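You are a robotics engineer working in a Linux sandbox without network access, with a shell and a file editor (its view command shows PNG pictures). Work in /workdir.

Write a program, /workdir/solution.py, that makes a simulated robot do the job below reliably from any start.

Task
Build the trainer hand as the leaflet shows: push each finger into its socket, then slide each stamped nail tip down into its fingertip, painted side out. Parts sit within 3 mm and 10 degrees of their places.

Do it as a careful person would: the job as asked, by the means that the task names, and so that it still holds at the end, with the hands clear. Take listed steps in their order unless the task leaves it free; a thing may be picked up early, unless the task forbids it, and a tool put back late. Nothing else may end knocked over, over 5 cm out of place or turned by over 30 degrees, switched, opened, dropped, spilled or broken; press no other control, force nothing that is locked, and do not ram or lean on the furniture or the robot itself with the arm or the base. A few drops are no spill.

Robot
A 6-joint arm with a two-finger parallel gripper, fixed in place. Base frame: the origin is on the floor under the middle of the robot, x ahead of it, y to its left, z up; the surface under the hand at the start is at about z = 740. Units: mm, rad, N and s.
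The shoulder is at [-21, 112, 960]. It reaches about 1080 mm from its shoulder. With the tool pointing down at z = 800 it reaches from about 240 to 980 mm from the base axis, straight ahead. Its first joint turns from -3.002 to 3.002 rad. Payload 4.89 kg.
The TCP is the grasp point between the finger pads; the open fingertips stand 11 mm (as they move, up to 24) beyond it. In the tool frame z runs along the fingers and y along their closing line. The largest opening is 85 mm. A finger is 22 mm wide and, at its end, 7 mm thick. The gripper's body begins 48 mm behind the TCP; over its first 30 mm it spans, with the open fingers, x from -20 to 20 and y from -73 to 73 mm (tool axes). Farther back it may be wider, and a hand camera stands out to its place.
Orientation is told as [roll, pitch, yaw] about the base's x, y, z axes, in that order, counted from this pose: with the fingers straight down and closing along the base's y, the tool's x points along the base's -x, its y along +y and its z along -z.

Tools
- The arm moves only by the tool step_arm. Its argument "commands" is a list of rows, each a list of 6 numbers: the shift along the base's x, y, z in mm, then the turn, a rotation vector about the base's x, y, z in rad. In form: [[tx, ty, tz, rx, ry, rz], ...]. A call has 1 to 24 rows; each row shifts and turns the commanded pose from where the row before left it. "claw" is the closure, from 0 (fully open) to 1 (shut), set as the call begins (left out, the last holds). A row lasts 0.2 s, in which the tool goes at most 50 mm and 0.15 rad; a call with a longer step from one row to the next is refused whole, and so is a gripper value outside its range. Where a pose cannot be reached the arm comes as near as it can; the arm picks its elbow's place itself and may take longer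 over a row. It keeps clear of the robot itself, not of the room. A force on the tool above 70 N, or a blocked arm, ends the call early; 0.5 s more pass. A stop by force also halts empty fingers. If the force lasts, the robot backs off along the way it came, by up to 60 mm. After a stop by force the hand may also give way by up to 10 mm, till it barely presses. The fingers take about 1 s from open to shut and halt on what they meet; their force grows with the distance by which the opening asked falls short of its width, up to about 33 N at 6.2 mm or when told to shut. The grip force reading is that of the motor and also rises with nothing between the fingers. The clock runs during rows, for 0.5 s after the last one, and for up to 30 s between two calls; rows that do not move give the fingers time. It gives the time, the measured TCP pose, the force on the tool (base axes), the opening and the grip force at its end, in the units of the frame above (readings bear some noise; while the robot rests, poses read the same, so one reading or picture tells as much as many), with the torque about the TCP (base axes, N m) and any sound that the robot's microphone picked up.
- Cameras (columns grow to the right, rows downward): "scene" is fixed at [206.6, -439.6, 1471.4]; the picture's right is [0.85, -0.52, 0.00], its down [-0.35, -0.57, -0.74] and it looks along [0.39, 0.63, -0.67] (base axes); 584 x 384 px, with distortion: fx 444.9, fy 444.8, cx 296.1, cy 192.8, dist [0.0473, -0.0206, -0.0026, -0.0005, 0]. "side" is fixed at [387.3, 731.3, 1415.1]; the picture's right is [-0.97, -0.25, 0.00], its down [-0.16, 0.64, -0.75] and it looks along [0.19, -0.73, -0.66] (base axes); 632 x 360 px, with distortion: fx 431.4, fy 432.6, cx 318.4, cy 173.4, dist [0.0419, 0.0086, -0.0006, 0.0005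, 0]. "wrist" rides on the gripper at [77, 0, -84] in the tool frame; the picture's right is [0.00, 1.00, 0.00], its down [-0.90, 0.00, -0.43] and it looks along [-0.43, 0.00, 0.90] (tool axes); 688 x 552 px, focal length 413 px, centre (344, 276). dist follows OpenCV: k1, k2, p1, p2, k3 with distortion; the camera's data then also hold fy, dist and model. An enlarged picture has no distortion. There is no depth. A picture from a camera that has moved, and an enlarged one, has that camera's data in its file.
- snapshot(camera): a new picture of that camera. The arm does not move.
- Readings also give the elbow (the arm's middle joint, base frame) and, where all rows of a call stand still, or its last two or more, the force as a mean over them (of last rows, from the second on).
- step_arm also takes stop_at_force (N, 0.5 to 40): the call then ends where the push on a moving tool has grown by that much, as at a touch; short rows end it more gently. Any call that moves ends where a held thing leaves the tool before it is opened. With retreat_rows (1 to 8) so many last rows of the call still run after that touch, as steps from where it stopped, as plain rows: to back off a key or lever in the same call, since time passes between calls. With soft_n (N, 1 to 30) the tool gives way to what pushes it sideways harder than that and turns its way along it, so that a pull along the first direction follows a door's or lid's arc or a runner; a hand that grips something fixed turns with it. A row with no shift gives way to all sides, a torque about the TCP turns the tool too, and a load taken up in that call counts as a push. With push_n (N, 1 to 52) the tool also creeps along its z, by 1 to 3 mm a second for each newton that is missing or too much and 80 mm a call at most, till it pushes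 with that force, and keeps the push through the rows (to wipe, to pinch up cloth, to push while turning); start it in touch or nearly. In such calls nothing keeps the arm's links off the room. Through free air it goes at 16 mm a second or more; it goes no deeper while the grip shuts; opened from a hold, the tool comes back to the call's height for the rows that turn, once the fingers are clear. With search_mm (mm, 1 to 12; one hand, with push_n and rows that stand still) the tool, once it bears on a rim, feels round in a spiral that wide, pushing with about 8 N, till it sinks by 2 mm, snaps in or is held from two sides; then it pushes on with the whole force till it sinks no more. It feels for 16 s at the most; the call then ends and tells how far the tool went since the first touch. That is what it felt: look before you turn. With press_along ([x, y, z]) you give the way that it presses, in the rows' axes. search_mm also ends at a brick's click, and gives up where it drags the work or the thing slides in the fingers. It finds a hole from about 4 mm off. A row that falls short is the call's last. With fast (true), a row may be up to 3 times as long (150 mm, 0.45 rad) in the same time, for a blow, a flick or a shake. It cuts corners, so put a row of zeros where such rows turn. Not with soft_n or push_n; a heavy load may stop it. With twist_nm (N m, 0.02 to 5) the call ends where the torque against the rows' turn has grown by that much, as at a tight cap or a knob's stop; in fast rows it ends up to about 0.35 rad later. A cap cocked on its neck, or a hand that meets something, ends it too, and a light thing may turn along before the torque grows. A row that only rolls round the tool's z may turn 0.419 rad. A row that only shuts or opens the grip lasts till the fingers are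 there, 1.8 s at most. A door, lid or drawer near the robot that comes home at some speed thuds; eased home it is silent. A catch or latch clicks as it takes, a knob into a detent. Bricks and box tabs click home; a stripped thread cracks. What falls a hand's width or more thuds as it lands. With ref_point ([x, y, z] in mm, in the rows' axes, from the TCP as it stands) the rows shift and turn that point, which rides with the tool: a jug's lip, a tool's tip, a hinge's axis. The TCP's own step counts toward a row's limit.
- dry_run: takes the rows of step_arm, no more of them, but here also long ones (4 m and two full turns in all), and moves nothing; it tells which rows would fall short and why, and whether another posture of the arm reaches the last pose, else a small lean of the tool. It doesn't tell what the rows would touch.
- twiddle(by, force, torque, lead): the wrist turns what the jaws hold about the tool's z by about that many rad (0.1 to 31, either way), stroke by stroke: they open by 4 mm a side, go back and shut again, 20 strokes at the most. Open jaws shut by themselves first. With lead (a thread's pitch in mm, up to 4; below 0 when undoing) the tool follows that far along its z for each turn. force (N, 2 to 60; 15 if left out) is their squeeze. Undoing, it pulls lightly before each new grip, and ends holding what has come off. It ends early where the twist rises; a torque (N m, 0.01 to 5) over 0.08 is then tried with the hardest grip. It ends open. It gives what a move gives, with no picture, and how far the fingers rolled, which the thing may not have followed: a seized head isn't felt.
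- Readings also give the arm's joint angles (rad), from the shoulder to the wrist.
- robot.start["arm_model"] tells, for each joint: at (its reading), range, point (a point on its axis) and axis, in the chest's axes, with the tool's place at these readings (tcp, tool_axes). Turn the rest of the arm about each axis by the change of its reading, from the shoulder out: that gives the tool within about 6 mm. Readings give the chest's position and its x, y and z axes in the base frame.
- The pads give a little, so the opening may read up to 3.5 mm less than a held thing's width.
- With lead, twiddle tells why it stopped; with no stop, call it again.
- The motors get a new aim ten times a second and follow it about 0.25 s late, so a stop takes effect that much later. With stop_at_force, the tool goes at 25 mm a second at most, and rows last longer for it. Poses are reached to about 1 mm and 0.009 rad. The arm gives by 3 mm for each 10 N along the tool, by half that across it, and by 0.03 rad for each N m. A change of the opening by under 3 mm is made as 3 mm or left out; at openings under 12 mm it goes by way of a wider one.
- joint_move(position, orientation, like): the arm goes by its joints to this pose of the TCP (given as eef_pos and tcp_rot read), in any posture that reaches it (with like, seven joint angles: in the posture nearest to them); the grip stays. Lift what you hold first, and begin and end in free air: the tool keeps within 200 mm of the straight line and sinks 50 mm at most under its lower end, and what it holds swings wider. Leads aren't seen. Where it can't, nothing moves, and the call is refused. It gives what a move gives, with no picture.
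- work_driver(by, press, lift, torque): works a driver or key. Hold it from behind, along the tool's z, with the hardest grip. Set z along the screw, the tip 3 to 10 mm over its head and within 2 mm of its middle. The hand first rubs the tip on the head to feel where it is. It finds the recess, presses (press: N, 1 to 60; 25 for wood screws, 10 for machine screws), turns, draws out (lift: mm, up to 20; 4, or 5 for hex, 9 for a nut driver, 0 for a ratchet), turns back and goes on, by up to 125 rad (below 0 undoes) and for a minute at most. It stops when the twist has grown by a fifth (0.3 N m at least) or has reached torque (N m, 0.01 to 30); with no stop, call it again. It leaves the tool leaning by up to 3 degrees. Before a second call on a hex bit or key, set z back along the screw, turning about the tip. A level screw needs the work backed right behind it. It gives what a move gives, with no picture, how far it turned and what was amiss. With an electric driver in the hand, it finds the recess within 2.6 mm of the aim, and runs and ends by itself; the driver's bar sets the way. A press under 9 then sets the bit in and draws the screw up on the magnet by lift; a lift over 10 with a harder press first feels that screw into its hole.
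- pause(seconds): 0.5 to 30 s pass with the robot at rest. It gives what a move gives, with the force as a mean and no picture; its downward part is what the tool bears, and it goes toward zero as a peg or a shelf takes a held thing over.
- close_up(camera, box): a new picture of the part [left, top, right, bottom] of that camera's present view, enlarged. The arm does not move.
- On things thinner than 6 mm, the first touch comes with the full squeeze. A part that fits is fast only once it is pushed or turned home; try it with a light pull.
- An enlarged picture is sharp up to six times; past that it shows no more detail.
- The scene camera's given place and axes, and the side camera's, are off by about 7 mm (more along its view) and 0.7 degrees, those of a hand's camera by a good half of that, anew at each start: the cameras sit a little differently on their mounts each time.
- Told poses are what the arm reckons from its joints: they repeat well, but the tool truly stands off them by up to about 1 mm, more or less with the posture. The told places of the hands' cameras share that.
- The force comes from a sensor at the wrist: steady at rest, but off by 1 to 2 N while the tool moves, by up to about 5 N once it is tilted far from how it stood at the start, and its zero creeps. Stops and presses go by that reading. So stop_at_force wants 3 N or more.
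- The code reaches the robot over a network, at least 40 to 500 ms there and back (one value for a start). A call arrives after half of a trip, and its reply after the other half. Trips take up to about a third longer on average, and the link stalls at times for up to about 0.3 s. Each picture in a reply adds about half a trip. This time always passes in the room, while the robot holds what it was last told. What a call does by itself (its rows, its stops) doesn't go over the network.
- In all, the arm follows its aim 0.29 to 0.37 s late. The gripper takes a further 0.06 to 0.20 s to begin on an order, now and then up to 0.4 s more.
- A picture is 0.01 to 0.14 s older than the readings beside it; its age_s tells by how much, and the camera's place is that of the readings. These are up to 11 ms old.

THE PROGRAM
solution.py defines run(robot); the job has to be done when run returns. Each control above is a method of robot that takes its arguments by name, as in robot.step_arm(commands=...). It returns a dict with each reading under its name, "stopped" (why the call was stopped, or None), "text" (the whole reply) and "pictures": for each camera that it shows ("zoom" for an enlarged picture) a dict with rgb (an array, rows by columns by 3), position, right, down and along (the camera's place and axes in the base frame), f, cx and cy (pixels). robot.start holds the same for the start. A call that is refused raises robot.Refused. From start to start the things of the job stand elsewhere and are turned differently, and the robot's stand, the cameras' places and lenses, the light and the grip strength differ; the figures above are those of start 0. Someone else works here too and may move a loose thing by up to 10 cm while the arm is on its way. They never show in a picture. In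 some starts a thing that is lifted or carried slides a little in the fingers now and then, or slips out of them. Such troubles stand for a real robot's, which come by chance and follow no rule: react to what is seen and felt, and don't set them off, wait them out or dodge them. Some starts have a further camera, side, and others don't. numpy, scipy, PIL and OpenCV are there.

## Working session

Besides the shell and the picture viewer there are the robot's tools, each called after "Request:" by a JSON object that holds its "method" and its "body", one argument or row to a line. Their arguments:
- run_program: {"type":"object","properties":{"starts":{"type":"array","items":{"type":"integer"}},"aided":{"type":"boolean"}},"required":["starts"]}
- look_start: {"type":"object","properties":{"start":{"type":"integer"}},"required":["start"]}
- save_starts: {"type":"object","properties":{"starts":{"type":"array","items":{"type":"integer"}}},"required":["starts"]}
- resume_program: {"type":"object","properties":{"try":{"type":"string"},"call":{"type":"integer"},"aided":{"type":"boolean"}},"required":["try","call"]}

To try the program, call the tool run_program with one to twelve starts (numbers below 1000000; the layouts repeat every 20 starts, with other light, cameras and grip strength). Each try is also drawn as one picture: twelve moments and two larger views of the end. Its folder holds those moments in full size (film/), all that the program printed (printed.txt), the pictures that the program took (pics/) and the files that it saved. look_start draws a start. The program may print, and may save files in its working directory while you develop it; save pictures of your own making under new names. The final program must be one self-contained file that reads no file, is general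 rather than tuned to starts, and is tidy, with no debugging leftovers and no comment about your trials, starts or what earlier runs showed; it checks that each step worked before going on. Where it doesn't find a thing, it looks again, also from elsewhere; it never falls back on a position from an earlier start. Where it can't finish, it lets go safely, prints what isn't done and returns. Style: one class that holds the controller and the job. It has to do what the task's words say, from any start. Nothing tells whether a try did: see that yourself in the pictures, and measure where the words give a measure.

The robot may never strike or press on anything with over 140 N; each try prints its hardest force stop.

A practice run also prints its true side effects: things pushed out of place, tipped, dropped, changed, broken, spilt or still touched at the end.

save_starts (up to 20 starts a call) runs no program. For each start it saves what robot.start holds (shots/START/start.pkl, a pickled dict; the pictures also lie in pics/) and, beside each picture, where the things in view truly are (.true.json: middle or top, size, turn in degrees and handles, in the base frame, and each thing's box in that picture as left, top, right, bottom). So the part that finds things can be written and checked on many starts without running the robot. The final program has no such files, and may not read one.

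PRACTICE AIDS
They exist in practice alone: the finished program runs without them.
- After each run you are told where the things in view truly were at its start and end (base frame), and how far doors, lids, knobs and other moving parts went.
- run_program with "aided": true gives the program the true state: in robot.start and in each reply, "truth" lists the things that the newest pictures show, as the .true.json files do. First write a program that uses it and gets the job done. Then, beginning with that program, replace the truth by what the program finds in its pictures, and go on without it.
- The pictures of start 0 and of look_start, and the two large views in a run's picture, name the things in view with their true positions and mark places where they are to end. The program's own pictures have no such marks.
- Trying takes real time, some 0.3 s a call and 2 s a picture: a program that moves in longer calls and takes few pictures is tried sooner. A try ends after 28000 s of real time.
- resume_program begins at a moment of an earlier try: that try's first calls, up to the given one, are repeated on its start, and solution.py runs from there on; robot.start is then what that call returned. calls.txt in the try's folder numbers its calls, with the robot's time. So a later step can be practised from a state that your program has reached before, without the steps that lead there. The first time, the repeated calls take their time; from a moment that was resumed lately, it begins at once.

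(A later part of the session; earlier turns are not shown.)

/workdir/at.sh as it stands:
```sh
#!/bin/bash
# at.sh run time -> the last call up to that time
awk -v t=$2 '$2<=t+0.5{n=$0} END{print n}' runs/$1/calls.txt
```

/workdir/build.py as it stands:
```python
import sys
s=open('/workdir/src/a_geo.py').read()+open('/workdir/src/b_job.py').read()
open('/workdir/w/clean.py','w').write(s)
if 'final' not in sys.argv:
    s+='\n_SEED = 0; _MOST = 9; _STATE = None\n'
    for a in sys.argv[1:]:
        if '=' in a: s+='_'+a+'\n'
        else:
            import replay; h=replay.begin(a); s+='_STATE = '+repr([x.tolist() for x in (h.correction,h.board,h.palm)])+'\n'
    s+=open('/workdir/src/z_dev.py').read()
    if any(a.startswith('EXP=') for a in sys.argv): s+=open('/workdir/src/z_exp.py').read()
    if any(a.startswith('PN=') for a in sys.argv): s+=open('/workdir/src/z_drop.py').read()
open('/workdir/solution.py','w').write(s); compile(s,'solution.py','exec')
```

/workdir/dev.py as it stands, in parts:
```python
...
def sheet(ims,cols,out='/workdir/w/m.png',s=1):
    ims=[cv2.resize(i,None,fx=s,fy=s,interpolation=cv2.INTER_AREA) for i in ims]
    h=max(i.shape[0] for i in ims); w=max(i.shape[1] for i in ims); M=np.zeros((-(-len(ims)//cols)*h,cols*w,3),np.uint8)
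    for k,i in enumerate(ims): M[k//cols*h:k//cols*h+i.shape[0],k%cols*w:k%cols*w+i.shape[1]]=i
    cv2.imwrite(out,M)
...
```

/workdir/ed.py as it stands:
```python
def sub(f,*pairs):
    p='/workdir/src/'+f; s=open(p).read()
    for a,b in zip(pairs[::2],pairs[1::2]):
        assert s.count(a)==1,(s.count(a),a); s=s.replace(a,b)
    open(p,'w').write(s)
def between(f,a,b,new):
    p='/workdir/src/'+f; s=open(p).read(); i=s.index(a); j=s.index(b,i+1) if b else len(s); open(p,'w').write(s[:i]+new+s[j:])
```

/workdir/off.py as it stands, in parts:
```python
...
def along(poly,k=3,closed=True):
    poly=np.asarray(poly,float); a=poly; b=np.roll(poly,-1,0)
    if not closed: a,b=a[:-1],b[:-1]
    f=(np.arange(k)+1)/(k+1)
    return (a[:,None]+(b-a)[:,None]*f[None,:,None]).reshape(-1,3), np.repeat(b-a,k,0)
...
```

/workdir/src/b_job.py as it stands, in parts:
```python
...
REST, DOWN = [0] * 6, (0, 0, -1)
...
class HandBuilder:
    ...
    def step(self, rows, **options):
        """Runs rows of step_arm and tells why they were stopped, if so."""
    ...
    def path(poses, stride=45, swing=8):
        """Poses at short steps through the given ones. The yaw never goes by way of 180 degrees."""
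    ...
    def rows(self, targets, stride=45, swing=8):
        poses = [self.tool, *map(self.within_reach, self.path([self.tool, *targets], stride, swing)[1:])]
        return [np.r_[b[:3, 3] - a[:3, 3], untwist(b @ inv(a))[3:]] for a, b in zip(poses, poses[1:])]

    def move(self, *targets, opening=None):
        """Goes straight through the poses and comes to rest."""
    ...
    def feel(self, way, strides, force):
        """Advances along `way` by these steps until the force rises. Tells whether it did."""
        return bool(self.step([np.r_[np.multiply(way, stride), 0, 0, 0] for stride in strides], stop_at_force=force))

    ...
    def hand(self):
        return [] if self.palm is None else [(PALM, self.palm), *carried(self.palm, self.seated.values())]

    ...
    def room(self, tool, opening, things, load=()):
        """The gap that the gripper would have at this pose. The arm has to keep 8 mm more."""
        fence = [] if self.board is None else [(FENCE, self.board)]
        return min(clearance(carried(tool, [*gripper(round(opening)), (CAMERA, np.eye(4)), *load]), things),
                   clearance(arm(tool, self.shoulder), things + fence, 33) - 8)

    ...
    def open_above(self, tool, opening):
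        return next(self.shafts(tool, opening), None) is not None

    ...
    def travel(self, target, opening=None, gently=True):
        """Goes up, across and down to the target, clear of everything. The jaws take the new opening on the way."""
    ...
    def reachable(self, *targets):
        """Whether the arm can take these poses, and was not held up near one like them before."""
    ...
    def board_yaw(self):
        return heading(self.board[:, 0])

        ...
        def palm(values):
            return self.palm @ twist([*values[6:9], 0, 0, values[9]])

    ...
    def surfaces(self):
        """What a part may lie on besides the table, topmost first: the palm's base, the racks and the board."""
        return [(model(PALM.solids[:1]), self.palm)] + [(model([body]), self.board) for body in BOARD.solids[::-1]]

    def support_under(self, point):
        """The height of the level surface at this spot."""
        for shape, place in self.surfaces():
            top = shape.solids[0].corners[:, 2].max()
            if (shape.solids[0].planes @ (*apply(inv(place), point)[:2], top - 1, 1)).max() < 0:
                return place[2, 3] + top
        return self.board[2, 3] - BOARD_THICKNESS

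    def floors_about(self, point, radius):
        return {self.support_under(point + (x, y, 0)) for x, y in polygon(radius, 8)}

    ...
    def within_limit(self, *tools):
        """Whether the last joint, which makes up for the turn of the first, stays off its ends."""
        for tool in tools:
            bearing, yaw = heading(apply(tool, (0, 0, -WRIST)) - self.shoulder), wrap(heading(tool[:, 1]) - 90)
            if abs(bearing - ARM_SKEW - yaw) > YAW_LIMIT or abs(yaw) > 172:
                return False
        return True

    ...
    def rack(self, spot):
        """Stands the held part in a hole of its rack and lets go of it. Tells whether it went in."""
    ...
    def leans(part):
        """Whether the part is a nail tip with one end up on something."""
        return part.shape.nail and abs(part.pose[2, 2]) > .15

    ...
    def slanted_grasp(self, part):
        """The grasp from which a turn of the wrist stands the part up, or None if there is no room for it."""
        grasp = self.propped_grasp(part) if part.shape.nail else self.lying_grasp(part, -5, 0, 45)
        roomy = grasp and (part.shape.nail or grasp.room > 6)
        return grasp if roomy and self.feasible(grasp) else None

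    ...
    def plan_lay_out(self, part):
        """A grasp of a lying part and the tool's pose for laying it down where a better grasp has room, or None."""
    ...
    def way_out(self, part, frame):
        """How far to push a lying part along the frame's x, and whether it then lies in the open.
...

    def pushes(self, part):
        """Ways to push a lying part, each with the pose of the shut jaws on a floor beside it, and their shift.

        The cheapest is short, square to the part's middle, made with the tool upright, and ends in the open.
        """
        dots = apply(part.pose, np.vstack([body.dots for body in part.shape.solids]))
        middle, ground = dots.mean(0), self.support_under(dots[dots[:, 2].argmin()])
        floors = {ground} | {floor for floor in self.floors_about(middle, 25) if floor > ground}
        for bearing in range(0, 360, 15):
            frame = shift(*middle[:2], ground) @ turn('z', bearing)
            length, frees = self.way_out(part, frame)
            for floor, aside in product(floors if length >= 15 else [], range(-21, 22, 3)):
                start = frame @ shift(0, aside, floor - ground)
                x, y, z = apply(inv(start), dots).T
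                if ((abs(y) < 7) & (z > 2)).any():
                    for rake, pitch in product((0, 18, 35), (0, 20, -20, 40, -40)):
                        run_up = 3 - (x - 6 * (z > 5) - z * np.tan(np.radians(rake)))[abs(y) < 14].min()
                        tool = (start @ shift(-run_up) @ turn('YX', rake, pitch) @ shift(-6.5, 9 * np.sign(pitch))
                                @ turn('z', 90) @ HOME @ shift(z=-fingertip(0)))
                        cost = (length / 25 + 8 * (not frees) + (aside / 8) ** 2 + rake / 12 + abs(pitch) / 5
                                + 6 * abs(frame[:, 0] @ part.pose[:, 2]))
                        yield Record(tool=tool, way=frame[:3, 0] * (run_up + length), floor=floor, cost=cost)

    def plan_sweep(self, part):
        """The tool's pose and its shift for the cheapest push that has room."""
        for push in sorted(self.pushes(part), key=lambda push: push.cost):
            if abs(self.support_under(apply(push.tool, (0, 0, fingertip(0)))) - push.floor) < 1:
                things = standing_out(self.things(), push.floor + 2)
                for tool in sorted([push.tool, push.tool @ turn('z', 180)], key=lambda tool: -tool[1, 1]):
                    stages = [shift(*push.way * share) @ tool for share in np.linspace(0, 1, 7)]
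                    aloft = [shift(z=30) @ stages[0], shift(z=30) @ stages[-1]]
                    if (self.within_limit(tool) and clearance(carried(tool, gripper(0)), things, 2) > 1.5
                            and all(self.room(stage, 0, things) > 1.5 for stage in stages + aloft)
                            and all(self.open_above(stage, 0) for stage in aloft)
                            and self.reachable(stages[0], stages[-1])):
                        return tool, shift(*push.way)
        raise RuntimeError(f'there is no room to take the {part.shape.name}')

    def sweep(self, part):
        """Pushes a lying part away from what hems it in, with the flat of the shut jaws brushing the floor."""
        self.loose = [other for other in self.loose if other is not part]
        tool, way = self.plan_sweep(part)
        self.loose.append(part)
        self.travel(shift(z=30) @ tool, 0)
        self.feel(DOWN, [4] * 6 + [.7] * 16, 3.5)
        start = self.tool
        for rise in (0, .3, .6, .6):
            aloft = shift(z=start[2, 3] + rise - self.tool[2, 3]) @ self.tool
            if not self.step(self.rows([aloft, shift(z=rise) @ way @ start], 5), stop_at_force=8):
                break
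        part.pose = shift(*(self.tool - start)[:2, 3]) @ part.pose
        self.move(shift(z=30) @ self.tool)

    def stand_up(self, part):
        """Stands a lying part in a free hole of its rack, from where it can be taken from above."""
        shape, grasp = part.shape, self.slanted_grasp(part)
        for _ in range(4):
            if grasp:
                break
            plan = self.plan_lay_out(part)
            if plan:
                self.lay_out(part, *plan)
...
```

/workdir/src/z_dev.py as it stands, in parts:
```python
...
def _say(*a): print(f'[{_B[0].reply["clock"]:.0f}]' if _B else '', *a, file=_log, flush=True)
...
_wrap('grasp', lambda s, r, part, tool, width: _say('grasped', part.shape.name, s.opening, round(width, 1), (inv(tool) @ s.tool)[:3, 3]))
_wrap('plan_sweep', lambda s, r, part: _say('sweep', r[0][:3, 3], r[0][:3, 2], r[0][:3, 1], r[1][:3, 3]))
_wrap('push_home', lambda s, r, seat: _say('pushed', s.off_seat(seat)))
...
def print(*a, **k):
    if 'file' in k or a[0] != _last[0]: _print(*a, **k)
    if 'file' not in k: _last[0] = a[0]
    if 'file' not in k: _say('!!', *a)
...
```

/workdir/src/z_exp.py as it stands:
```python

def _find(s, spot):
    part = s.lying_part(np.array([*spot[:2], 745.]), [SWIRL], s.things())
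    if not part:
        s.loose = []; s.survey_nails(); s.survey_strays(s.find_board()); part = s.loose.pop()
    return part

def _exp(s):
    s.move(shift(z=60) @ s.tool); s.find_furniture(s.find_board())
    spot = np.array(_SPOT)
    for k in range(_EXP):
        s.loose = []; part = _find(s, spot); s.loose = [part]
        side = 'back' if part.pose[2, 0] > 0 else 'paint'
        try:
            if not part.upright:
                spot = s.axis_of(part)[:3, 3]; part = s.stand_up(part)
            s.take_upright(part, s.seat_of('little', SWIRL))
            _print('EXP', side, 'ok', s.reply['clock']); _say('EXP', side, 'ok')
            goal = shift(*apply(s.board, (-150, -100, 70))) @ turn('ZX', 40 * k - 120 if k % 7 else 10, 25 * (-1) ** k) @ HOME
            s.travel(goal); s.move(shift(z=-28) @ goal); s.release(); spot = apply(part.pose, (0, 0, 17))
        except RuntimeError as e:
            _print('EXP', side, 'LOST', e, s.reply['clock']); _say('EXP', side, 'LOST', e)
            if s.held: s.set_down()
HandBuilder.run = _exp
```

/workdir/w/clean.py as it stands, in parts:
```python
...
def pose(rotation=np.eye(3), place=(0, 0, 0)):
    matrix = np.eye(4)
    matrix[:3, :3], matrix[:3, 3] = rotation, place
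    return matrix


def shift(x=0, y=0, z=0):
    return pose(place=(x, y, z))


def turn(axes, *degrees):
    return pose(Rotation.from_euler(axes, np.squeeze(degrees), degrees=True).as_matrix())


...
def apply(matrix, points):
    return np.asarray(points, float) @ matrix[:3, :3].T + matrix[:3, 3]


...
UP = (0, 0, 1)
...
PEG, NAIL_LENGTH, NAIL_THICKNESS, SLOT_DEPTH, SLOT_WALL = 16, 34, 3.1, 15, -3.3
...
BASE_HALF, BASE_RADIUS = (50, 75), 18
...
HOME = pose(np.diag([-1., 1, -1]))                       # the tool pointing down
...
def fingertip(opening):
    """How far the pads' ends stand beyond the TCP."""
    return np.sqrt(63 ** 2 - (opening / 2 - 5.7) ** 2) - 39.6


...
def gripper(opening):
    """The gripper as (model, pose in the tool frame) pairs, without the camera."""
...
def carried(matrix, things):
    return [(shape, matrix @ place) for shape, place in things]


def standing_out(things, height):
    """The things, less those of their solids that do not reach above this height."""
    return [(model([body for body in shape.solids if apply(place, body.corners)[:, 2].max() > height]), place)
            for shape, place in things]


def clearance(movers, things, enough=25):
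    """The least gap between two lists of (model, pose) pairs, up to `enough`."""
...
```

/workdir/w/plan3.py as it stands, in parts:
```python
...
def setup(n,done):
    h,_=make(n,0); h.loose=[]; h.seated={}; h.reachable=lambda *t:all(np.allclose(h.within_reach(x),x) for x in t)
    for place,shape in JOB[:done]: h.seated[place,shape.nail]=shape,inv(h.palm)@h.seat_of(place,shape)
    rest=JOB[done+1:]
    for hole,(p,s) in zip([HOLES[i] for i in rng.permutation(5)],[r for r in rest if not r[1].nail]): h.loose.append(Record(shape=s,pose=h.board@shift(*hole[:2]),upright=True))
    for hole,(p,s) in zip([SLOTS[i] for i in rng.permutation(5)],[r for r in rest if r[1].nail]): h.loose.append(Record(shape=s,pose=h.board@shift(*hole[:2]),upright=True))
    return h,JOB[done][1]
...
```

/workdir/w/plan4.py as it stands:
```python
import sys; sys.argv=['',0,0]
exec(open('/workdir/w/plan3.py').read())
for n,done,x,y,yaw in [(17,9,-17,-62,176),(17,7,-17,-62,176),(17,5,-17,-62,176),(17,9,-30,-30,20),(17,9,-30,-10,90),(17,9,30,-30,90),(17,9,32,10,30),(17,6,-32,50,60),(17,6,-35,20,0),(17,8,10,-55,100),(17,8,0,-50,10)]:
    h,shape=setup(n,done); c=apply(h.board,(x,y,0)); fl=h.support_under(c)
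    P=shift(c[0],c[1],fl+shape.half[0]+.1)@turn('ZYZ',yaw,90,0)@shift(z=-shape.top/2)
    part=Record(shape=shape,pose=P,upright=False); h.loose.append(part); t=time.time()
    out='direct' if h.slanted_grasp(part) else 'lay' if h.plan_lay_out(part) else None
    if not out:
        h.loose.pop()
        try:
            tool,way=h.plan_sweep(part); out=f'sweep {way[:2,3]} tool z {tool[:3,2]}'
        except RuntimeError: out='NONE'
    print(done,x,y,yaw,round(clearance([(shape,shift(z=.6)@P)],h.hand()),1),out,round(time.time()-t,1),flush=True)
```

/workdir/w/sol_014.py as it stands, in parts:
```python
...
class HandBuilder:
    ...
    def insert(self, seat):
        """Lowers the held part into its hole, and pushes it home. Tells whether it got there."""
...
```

View /workdir/w/m.png

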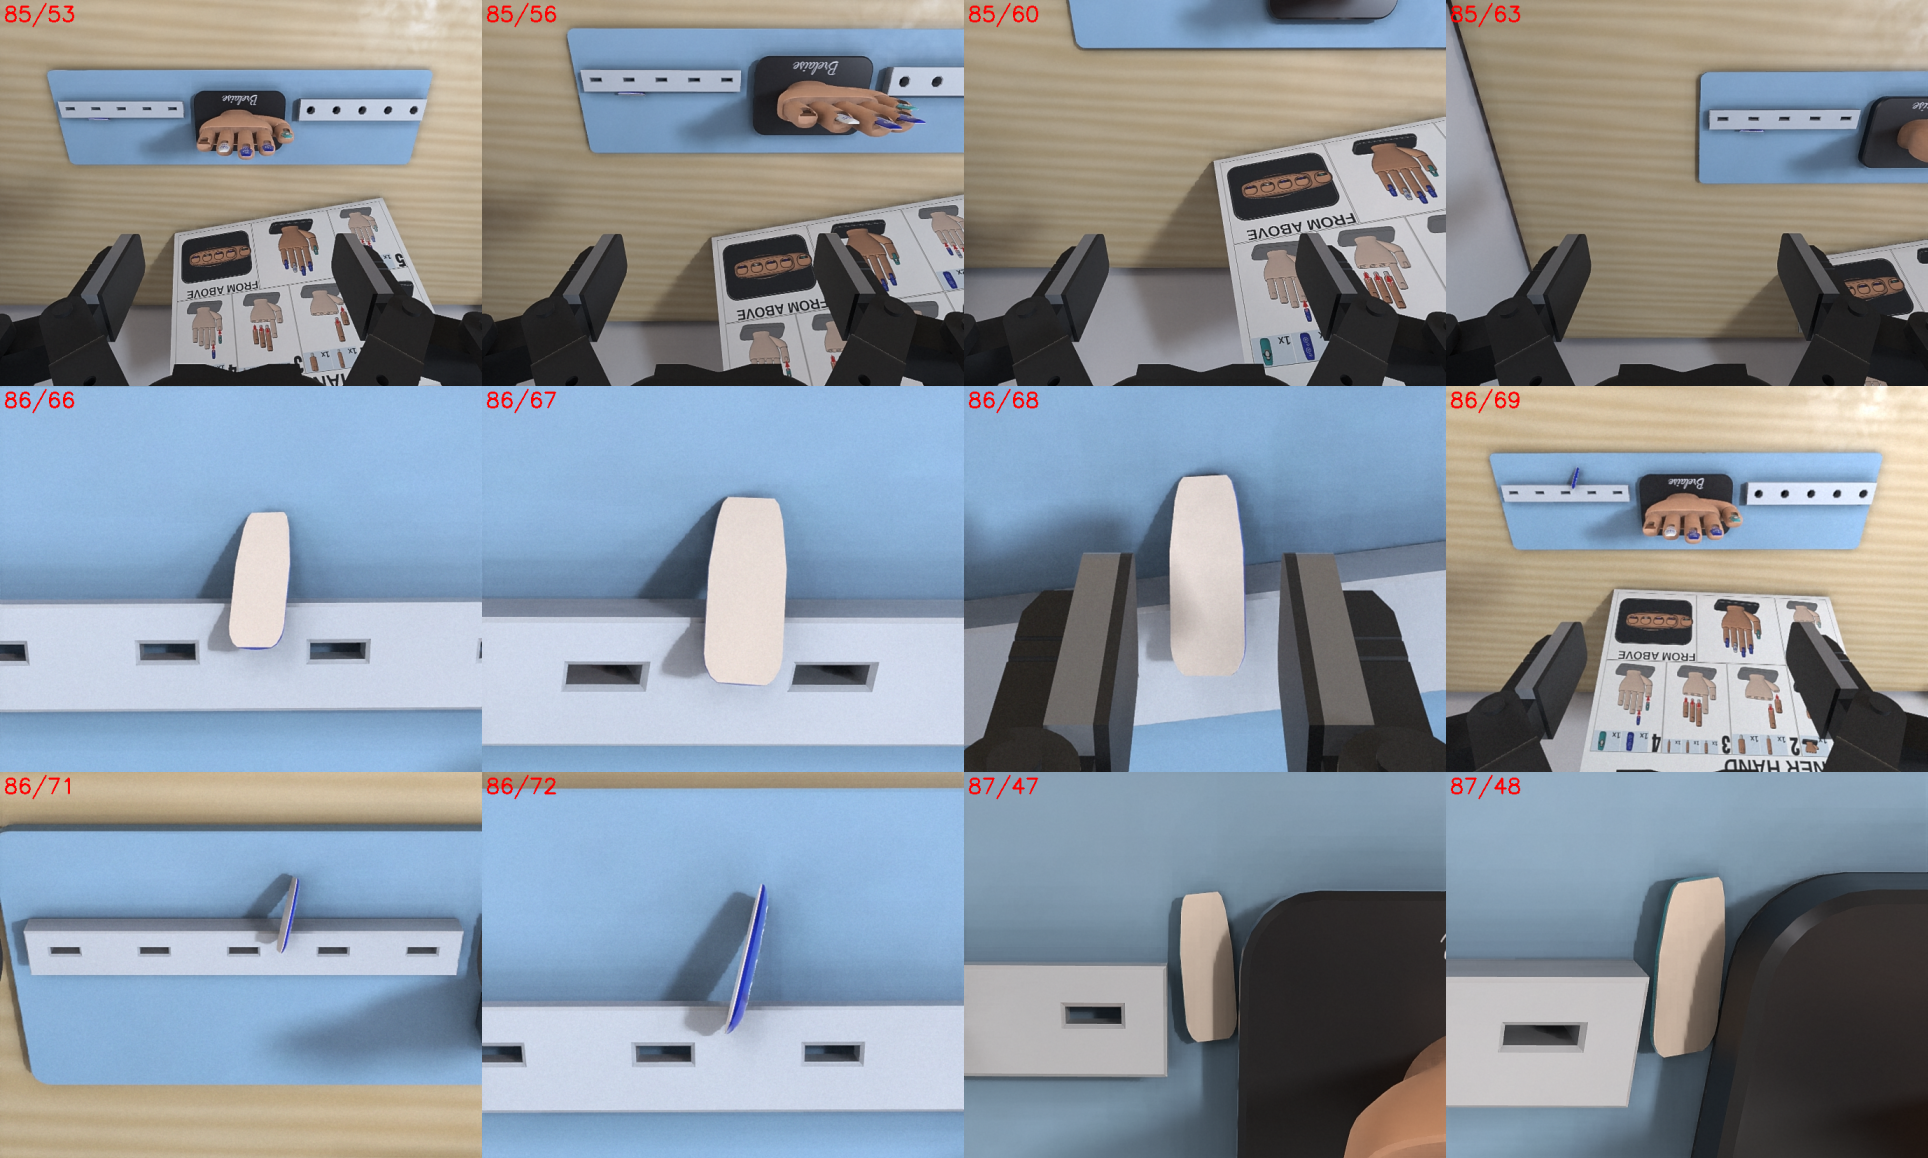

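```bash
cd /workdir; cp src/b_job.py w/b_job_048.py; cat > w/e6.py <<'E'
import sys; sys.path.insert(0,'/workdir')
from ed import *
between('b_job.py', '    def pushes(self, part):', '    def stand_up(self, part):', '''    def pushes(self, part, frame, dots):
        """Poses of the shut jaws on a floor behind the part, from which they push it along the frame's x."""
        ground = frame[2, 3]
        floors = {ground} | {floor for floor in self.floors_about(frame[:3, 3], 25) if floor > ground}
        for floor, aside in product(floors, range(-21, 22, 3)):
            start = frame @ shift(0, aside, floor - ground)
            x, y, z = apply(inv(start), dots).T
            for rake, pitch in product((0, 18, 35), (0, 20, -20, 40, -40)) if ((abs(y) < 7) & (z > 2)).any() else []:
                run_up = 3 - (x - 6 * (z > 5) - z * np.tan(np.radians(rake)))[abs(y) < 14].min()
                tool = (start @ shift(-run_up) @ turn('YX', rake, pitch) @ shift(-6.5, 9 * np.sign(pitch))
                        @ turn('z', 90) @ HOME @ shift(z=-fingertip(0)))
                cost = (aside / 8) ** 2 + rake / 12 + abs(pitch) / 5 + 6 * abs(frame[:, 0] @ part.pose[:, 2])
                if abs(self.support_under(apply(tool, (0, 0, fingertip(0)))) - floor) < 1:
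                    yield Record(tool=tool, run_up=run_up, floor=floor, press=0, cost=cost)

    def drags(self, part, frame, dots):
        """Poses of the shut jaws on top of a nail tip, from which their friction takes it along."""
        if part.shape.nail and not self.leans(part):
            top = dots[:, 2].max()
            for ahead, aside, yaw in product(range(0, 25, 3), range(-6, 7, 3), (0, 90)):
                sole = frame @ shift(ahead, aside, top - frame[2, 3]) @ turn('z', yaw)
                spine = apply(inv(sole) @ part.pose, np.outer(range(NAIL_LENGTH), UP))
                bearing = (abs(spine[:, :2]) < (10, 5.5)).all(1).sum()
                if bearing > 3:
                    yield Record(tool=sole @ HOME @ shift(z=-fingertip(0)), run_up=0, floor=top, press=1.3,
                                 cost=6 + 20 / bearing + abs(aside) / 4)

    def plan_sweep(self, part):
        """The cheapest push or drag that has room: a short one with the tool upright that ends in the open."""
        dots = apply(part.pose, np.vstack([body.dots for body in part.shape.solids]))
        middle, ground = dots.mean(0), self.support_under(dots[dots[:, 2].argmin()])
        strokes = []
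        for bearing in range(0, 360, 15):
            frame = shift(*middle[:2], ground) @ turn('z', bearing)
            length, frees = self.way_out(part, frame)
            for stroke in [*self.pushes(part, frame, dots), *self.drags(part, frame, dots)] if length >= 15 else []:
                stroke.way = frame[:3, 0] * (stroke.run_up + length)
                stroke.cost += length / 25 + 8 * (not frees)
                strokes.append(stroke)
        for stroke in sorted(strokes, key=lambda stroke: stroke.cost):
            things = standing_out(self.things(), stroke.floor + 2)
            for stroke.tool in sorted([stroke.tool, stroke.tool @ turn('z', 180)], key=lambda tool: -tool[1, 1]):
                stages = [shift(*stroke.way * share) @ stroke.tool for share in np.linspace(0, 1, 7)]
                aloft = [shift(z=30) @ stages[0], shift(z=30) @ stages[-1]]
                if (self.within_limit(stages[0]) and clearance(carried(stages[0], gripper(0)), things, 2) > 1.5
                        and all(self.room(stage, 0, things) > 1.5 for stage in stages + aloft)
                        and all(self.open_above(stage, 0) for stage in aloft)
                        and self.reachable(stages[0], stages[-1])):
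                    return stroke
        raise RuntimeError(f'there is no room to take the {part.shape.name}')

    def sweep(self, part):
        """Moves a lying part away from what hems it in, with the shut jaws."""
        self.loose = [other for other in self.loose if other is not part]
        stroke = self.plan_sweep(part)
        self.loose.append(part)
        self.travel(shift(z=30) @ stroke.tool, 0)
        self.feel(DOWN, [4] * 6 + [.7] * 16, 3.5)
        start = self.tool
        for rise in np.array([0, .3, .6, .6]) - stroke.press:
            aloft = shift(z=start[2, 3] + rise - self.tool[2, 3]) @ self.tool
            if not self.step(self.rows([aloft, shift(*stroke.way) @ shift(z=rise) @ start], 5), stop_at_force=8):
                break
        part.pose = shift(*(self.tool - start)[:2, 3]) @ part.pose
        self.move(shift(z=30) @ self.tool)

''')
sub('z_dev.py', "_say('sweep', r[0][:3, 3], r[0][:3, 2], r[0][:3, 1], r[1][:3, 3])", "_say('sweep', r.tool[:3, 3], r.tool[:3, 2], r.tool[:3, 1], r.way, 'press', r.press, 'cost', round(r.cost, 1))")
E
python w/e6.py; sed -i 's/tool,way=h.plan_sweep(part); out=f.sweep {way\[:2,3\]} tool z {tool\[:3,2\]}./r=h.plan_sweep(part); out=f"{chr(68) if r.press else chr(80)} {r.way[:2]} tool z {r.tool[:3,2]} cost {r.cost:.0f}"/' w/plan3.py w/plan4.py; grep -n "plan_sweep" w/plan3.py w/plan4.py; grep -n "slipped" runs/048_start87/log.txt runs/048_start86/log.txt; ./at.sh 048_start87 506;  ./at.sh 048_start86 631; ./at.sh 048_start86 675; ./at.sh 048_start85 585; python build.py 048_start87 SEED=6
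```

```text
w/plan3.py:30:            r=h.plan_sweep(part); out=f"{chr(68) if r.press else chr(80)} {r.way[:2]} tool z {r.tool[:3,2]} cost {r.cost:.0f}"
w/plan4.py:11:            r=h.plan_sweep(part); out=f"{chr(68) if r.press else chr(80)} {r.way[:2]} tool z {r.tool[:3,2]} cost {r.cost:.0f}"
runs/048_start87/log.txt:169:[476] !! Setback: the teal penguin nail tip slipped out of the jaws
runs/048_start86/log.txt:281:[631] !! Setback: the blue swirl nail tip slipped out of the jaws
219 502.0 s close_up
340 631.2 s step_arm
362 674.8 s step_arm
309 585.1 s step_arm
```

```bash
cd /workdir; ./at.sh 048_start87 476
```

```text
208 476.2 s step_arm
```

Request:
{"method": "resume_program", "body": {
  "try": "048_start87",
  "call": 208
}}

```text
start 87: the program ran to its end; ended at 1426 s after 388 calls; force stops 0; side effects: none; picture: runs/049_start87/film.png
truly, at the start (base frame, mm): trainer long finger middle [725.0, 364.0, 798.0], turned -76.0 degrees; trainer thumb middle [815.0, 432.0, 750.0], turned 74.0 degrees; trainer medium finger middle [725.0, 280.0, 791.0], turned -112.0 degrees; trainer little finger middle [725.0, 238.0, 784.0], turned -82.0 degrees; trainer medium finger middle [725.0, 196.0, 791.0], turned -65.0 degrees; blue swirl nail tip middle [723.0, -31.0, 765.0], turned -90.0 degrees; white snowflake nail tip middle [723.0, -73.0, 765.0], turned -90.0 degrees; blue swirl nail tip middle [723.0, -115.0, 765.0], turned -90.0 degrees; teal penguin nail tip middle [723.0, -157.0, 765.0], turned -90.0 degrees; blue swirl nail tip middle [723.0, -199.0, 765.0], turned -90.0 degrees; trainer palm middle [745.0, 81.0, 798.0], turned -90.0 degrees
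truly, at the end (base frame, mm): trainer long finger middle [745.0, 89.0, 882.0], turned -91.0 degrees; trainer thumb middle [745.0, 145.0, 829.0], turned -91.0 degrees; trainer medium finger middle [745.0, 63.0, 875.0], turned -91.0 degrees; trainer little finger middle [745.0, 38.0, 868.0], turned -91.0 degrees; trainer medium finger middle [745.0, 114.0, 875.0], turned -91.0 degrees; blue swirl nail tip middle [740.0, 114.0, 920.0], turned -91.0 degrees; white snowflake nail tip middle [739.0, 63.0, 920.0], turned -91.0 degrees; blue swirl nail tip middle [739.0, 88.0, 934.0], turned -91.0 degrees; teal penguin nail tip middle [717.0, -3.0, 750.0], turned -100.0 degrees; blue swirl nail tip middle [739.0, 38.0, 906.0], turned -90.0 degrees; trainer palm middle [745.0, 82.0, 798.0], turned -90.0 degrees; blue parts board middle [745.0, 80.0, 752.0], turned -90.0 degrees
Setback: there is no room to stand the teal penguin nail tip up
Setback: there is no room to take the teal penguin nail tip
Setback: there is no room to stand the teal penguin nail tip up
Setback: there is no room to take the teal penguin nail tip
Not done: the teal penguin nail tip (thumb)
clock 1425.5 real 2143 cpu 146 pictures 99
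```

```bash
cd /workdir; awk '{t=substr($1,2)+0; if(t<640)print}' runs/049_start87/log.txt | grep -E "\] survey |\] sweep|!!|EASE|text|feel|best lying" | sed 's/stopped in row.*got/F/; s/clock.*//' | cut -c1-170 | head -50
```

```text
[503]    best lying_part teal penguin nail tip [731.51   0.36 750.01] 0.69
[503] survey [746.22  81.65 748.36] 0.1 [745.98  76.8  748.53] 0.3 [('teal p', [-32.0, -83.0, 2.0], -175, 0, 1.0)] missing []
[503] sweep [696.18  -4.12 774.8 ] [ 0.  0. -1.] [0. 1. 0.] [-35.   0.   0.] press 1.3 cost 10.6
[517]    feel 3.5 F [696.63  -5.55 776.21] [0.8, -0.2, 0.8] 0.0 foot 
[518]    text [693.93  -5.45 776.01] [-1.9, -1.6, 2.8] 
[520]    text [688.63  -4.95 775.01] [-7.1, -0.6, 2.4] 
[523]    text [664.03  -5.05 774.91] [1.1, 0.2, 0.3] 
[530]    best lying_part teal penguin nail tip [734.61  -2.31 752.87] 0.78
[530] sweep [696.34  -5.4  774.66] [ 0.  0. -1.] [0. 1. 0.] [-40.   0.   0.] press 1.3 cost 12.4
[546]    feel 3.5 F [696.85  -5.62 774.99] [0.2, 0.5, 1.2] 0.0 foot 
[548]    text [656.65  -5.72 773.29] [0.8, 0.6, 0.1] 
[556]    best lying_part teal penguin nail tip [735.19  -4.84 753.24] 0.75
[556] sweep [699.98  -6.65 775.7 ] [ 0.  0. -1.] [0. 1. 0.] [-40.   0.   0.] press 1.3 cost 10.8
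[571]    feel 3.5 F [700.58  -6.73 774.88] [0.2, -0.3, 1.6] 0.0 foot 
[574]    text [660.28  -7.13 772.78] [1.3, 0.6, 0.3] 
[581]    best lying_part teal penguin nail tip [735.    -4.9  752.91] 0.78
[581] sweep [699.82  -6.51 775.19] [ 0.  0. -1.] [0. 1. 0.] [-40.   0.   0.] press 1.3 cost 10.8
[596]    feel 3.5 F [700.27  -6.22 775.09] [0.0, 0.9, 1.6] 0.0 foot 
[598]    text [660.07  -6.42 773.49] [0.6, 0.5, -0.1] 
[606]    best lying_part teal penguin nail tip [735.77  -3.93 749.94] 0.69
[606] !! Setback: there is no room to stand the teal penguin nail tip up
[632]    best lying_part teal penguin nail tip [735.6   -4.07 750.06] 0.72
[632] survey [746.14  82.11 748.36] 0.1 [745.87  77.04 748.52] 0.1 [('teal p', [-28.0, -84.0, 2.0], 174, 0, 1.0)] missing []
[632] sweep [697.35  -5.28 774.62] [ 0.  0. -1.] [0. 1. 0.] [-40.   0.   0.] press 1.3 cost 12.4
```

```bash
cd /workdir; grep "picture" runs/049_start87/log.txt | head -14 | cut -c1-60; python - <<'E'
from dev import *
ims=[]
for k in (3,4,5,6,7,8,9,10):
    i=cv2.imread(f'runs/049_start87/o{k:03d}.jpg'); cv2.putText(i,f'{k}',(5,30),0,1,(0,0,255),2); ims.append(i)
sheet(ims,4,s=.6)
E
```

```text
[482] picture 0 look [ 723.63   82.77 1153.69]
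[486] picture 1 look [ 693.2    88.71 1028.35]
[492] picture 2 look [ 585.91 -114.24  929.11]
[500] picture 3 look [766.7  -1.5 968.5]
[503] picture 4 look [711.62 -91.09 884.42]
[527] picture 5 look [734.21  -0.39 970.29]
[530] picture 6 look [712.69 -93.3  884.07]
[553] picture 7 look [729.26  -2.16 970.17]
[556] picture 8 look [711.69 -93.73 884.  ]
[578] picture 9 look [729.79  -3.68 970.98]
[581] picture 10 look [711.58 -93.48 884.16]
[603] picture 11 look [729.55  -4.1  970.83]
[606] picture 12 look [711.8  -91.69 884.27]
[612] picture 13 look [ 723.69   81.54 1153.81]
```

View /workdir/w/m.png

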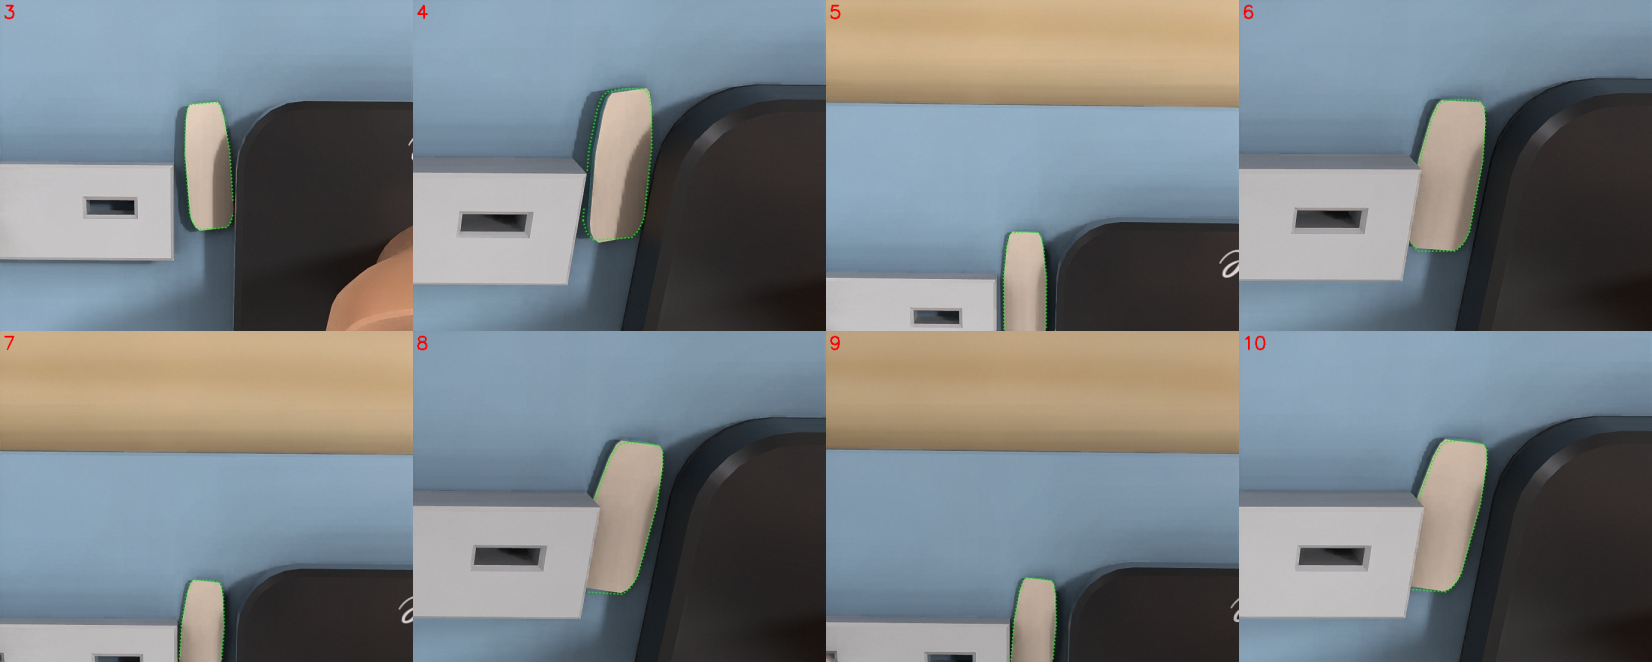

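```bash
cd /workdir; cp w/b_job_048.py src/b_job.py; cat > w/e7.py <<'E'
import sys; sys.path.insert(0,'/workdir')
from ed import *
sub('z_dev.py', "_say('sweep', r.tool[:3, 3], r.tool[:3, 2], r.tool[:3, 1], r.way, 'press', r.press, 'cost', round(r.cost, 1))", "r and _say('sweep', r[0][:3, 3], r[0][:3, 2], r[0][:3, 1], r[1][:3, 3])")
sub('b_job.py',
'''        for bearing in range(0, 360, 15):
            frame = shift(*middle[:2], ground) @ turn('z', bearing)
''', '''        for bearing in range(0, 360, 15):
            frame = shift(*middle[:2], ground) @ turn('z', self.board_yaw() + bearing)
''',
'''((abs(y) < 7) & (z > 2)).any()''', '''((abs(y) < 7) & (z > 1.4)).any()''',
'''        """The tool's pose and its shift for the cheapest push that has room."""''', '''        """The tool's pose and its shift for the cheapest push that has room, or None."""''',
'''                        return tool, shift(*push.way)
        raise RuntimeError(f'there is no room to take the {part.shape.name}')
''', '''                        return tool, shift(*push.way)
        return None

    def widen_gap(self, part):
        """Slides the palm a little away from a part that lies between the end of its base and a rack."""
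        side = np.sign(apply(inv(self.palm), part.pose[:3, 3])[1])
        way, lying = shift(*self.palm[:3, 1] * -side * 22), [(part.shape, part.pose)]
        beside = standing_out(self.things(part)[:-len(self.hand())], self.palm[2, 3] + 2)
        if (clearance(lying, self.surfaces()[:1]) > 8 or self.support_under(part.pose[:3, 3]) > self.palm[2, 3] + 2
                or clearance(carried(way, self.surfaces()[:1]), beside) < -3):
            return
        for x in (8, 16, 24):
            tool = (self.palm @ shift(x, 5 + side * (BASE_HALF[1] + 10), 5) @ turn('x', -35 * side) @ HOME
                    @ shift(z=-fingertip(0)))
            if self.room(tool, 0, standing_out(self.things(), self.palm[2, 3] + 1)) > 1.5 and self.reachable(tool):
                self.travel(tool, 0)
                self.step(self.rows([way @ tool], 4), stop_at_force=10)
                self.move(self.tool @ shift(z=-30))
                return
''',
'''        tool, way = self.plan_sweep(part)
        self.loose.append(part)
''', '''        plan = self.plan_sweep(part)
        self.loose.append(part)
        if not plan:
            self.widen_gap(part)
            raise RuntimeError(f'there was no room to take the {part.shape.name}')
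        tool, way = plan
''')
E
python w/e7.py; python build.py; python - <<'E'
import re
for f in ('w/plan3.py','w/plan4.py'):
    s=open(f).read()
    s=re.sub(r'r=h\.plan_sweep\(part\); out=.*', "r=h.plan_sweep(part); out=f'sweep {r[1][:2,3]} tool z {r[0][:3,2]} at {apply(inv(h.board),r[0][:3,3])}' if r else 'NONE'", s); open(f,'w').write(s)
E
cat > w/plan5.py <<'E'
import sys; K=int(sys.argv[1]); sys.argv=['',0,0]
exec(open('/workdir/w/plan3.py').read())
for n,done,x,y,yaw,dy in [(7,6,-32,-83,5,16),(7,9,-20,-85,0,16),(2,6,-5,-82,-5,16),(2,7,-20,-86,0,16),(7,6,-32,-83,5,0),(7,8,-20,-83,8,12)][K::2]:
    h,shape=setup(n,done); h.palm=shift(y=dy)@h.palm; c=apply(h.board,(x,y,0)); fl=h.support_under(c)
    P=shift(c[0],c[1],fl+shape.half[0]+.1)@turn('ZYZ',yaw,90,0)@shift(z=-shape.top/2)
    part=Record(shape=shape,pose=P,upright=False); h.loose.append(part); t=time.time()
    out='direct' if h.slanted_grasp(part) else 'lay' if h.plan_lay_out(part) else None
    if not out:
        h.loose.pop()
        r=h.plan_sweep(part); out=f'sweep {r[1][:2,3]} tool z {r[0][:3,2]} at {apply(inv(h.board),r[0][:3,3])}' if r else 'NONE'
    print(done,x,y,yaw,dy,out,round(time.time()-t,1),flush=True)
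E
cd w; python plan5.py 0 & python plan5.py 1; wait
```

```text
6 -32 -83 5 16 lay 1.3
9 -20 -85 0 16 sweep [-65.4   0. ] tool z [ 0.3 -0.  -1. ] at [ -0.3 -78.9  24. ] 6.5
7 -20 -86 0 16 lay 1.2
8 -20 -83 8 12 lay 1.3
6 -5 -82 -5 16 sweep [-81.2   0. ] tool z [ 0.6 -0.  -0.8] at [  8.5 -78.9  22.7] 7.9
6 -32 -83 5 0 NONE 1.4
```

```bash
cd /workdir; ls; wc -l src/*.py; cat build.py | head -60
```

```text
at.sh
base.py
build.py
dev.py
ed.py
lay.py
lg.sh
mont.py
off.py
pics
replay.py
runs
shots
solution.py
src
start0
w
  545 src/a_geo.py
 1107 src/b_job.py
  104 src/z_dev.py
   24 src/z_drop.py
   24 src/z_exp.py
 1804 total
import sys
s=open('/workdir/src/a_geo.py').read()+open('/workdir/src/b_job.py').read()
open('/workdir/w/clean.py','w').write(s)
if 'final' not in sys.argv:
    s+='\n_SEED = 0; _MOST = 9; _STATE = None\n'
    for a in sys.argv[1:]:
        if '=' in a: s+='_'+a+'\n'
        else:
            import replay; h=replay.begin(a); s+='_STATE = '+repr([x.tolist() for x in (h.correction,h.board,h.palm)])+'\n'
    s+=open('/workdir/src/z_dev.py').read()
    if any(a.startswith('EXP=') for a in sys.argv): s+=open('/workdir/src/z_exp.py').read()
    if any(a.startswith('PN=') for a in sys.argv): s+=open('/workdir/src/z_drop.py').read()
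open('/workdir/solution.py','w').write(s); compile(s,'solution.py','exec')
```

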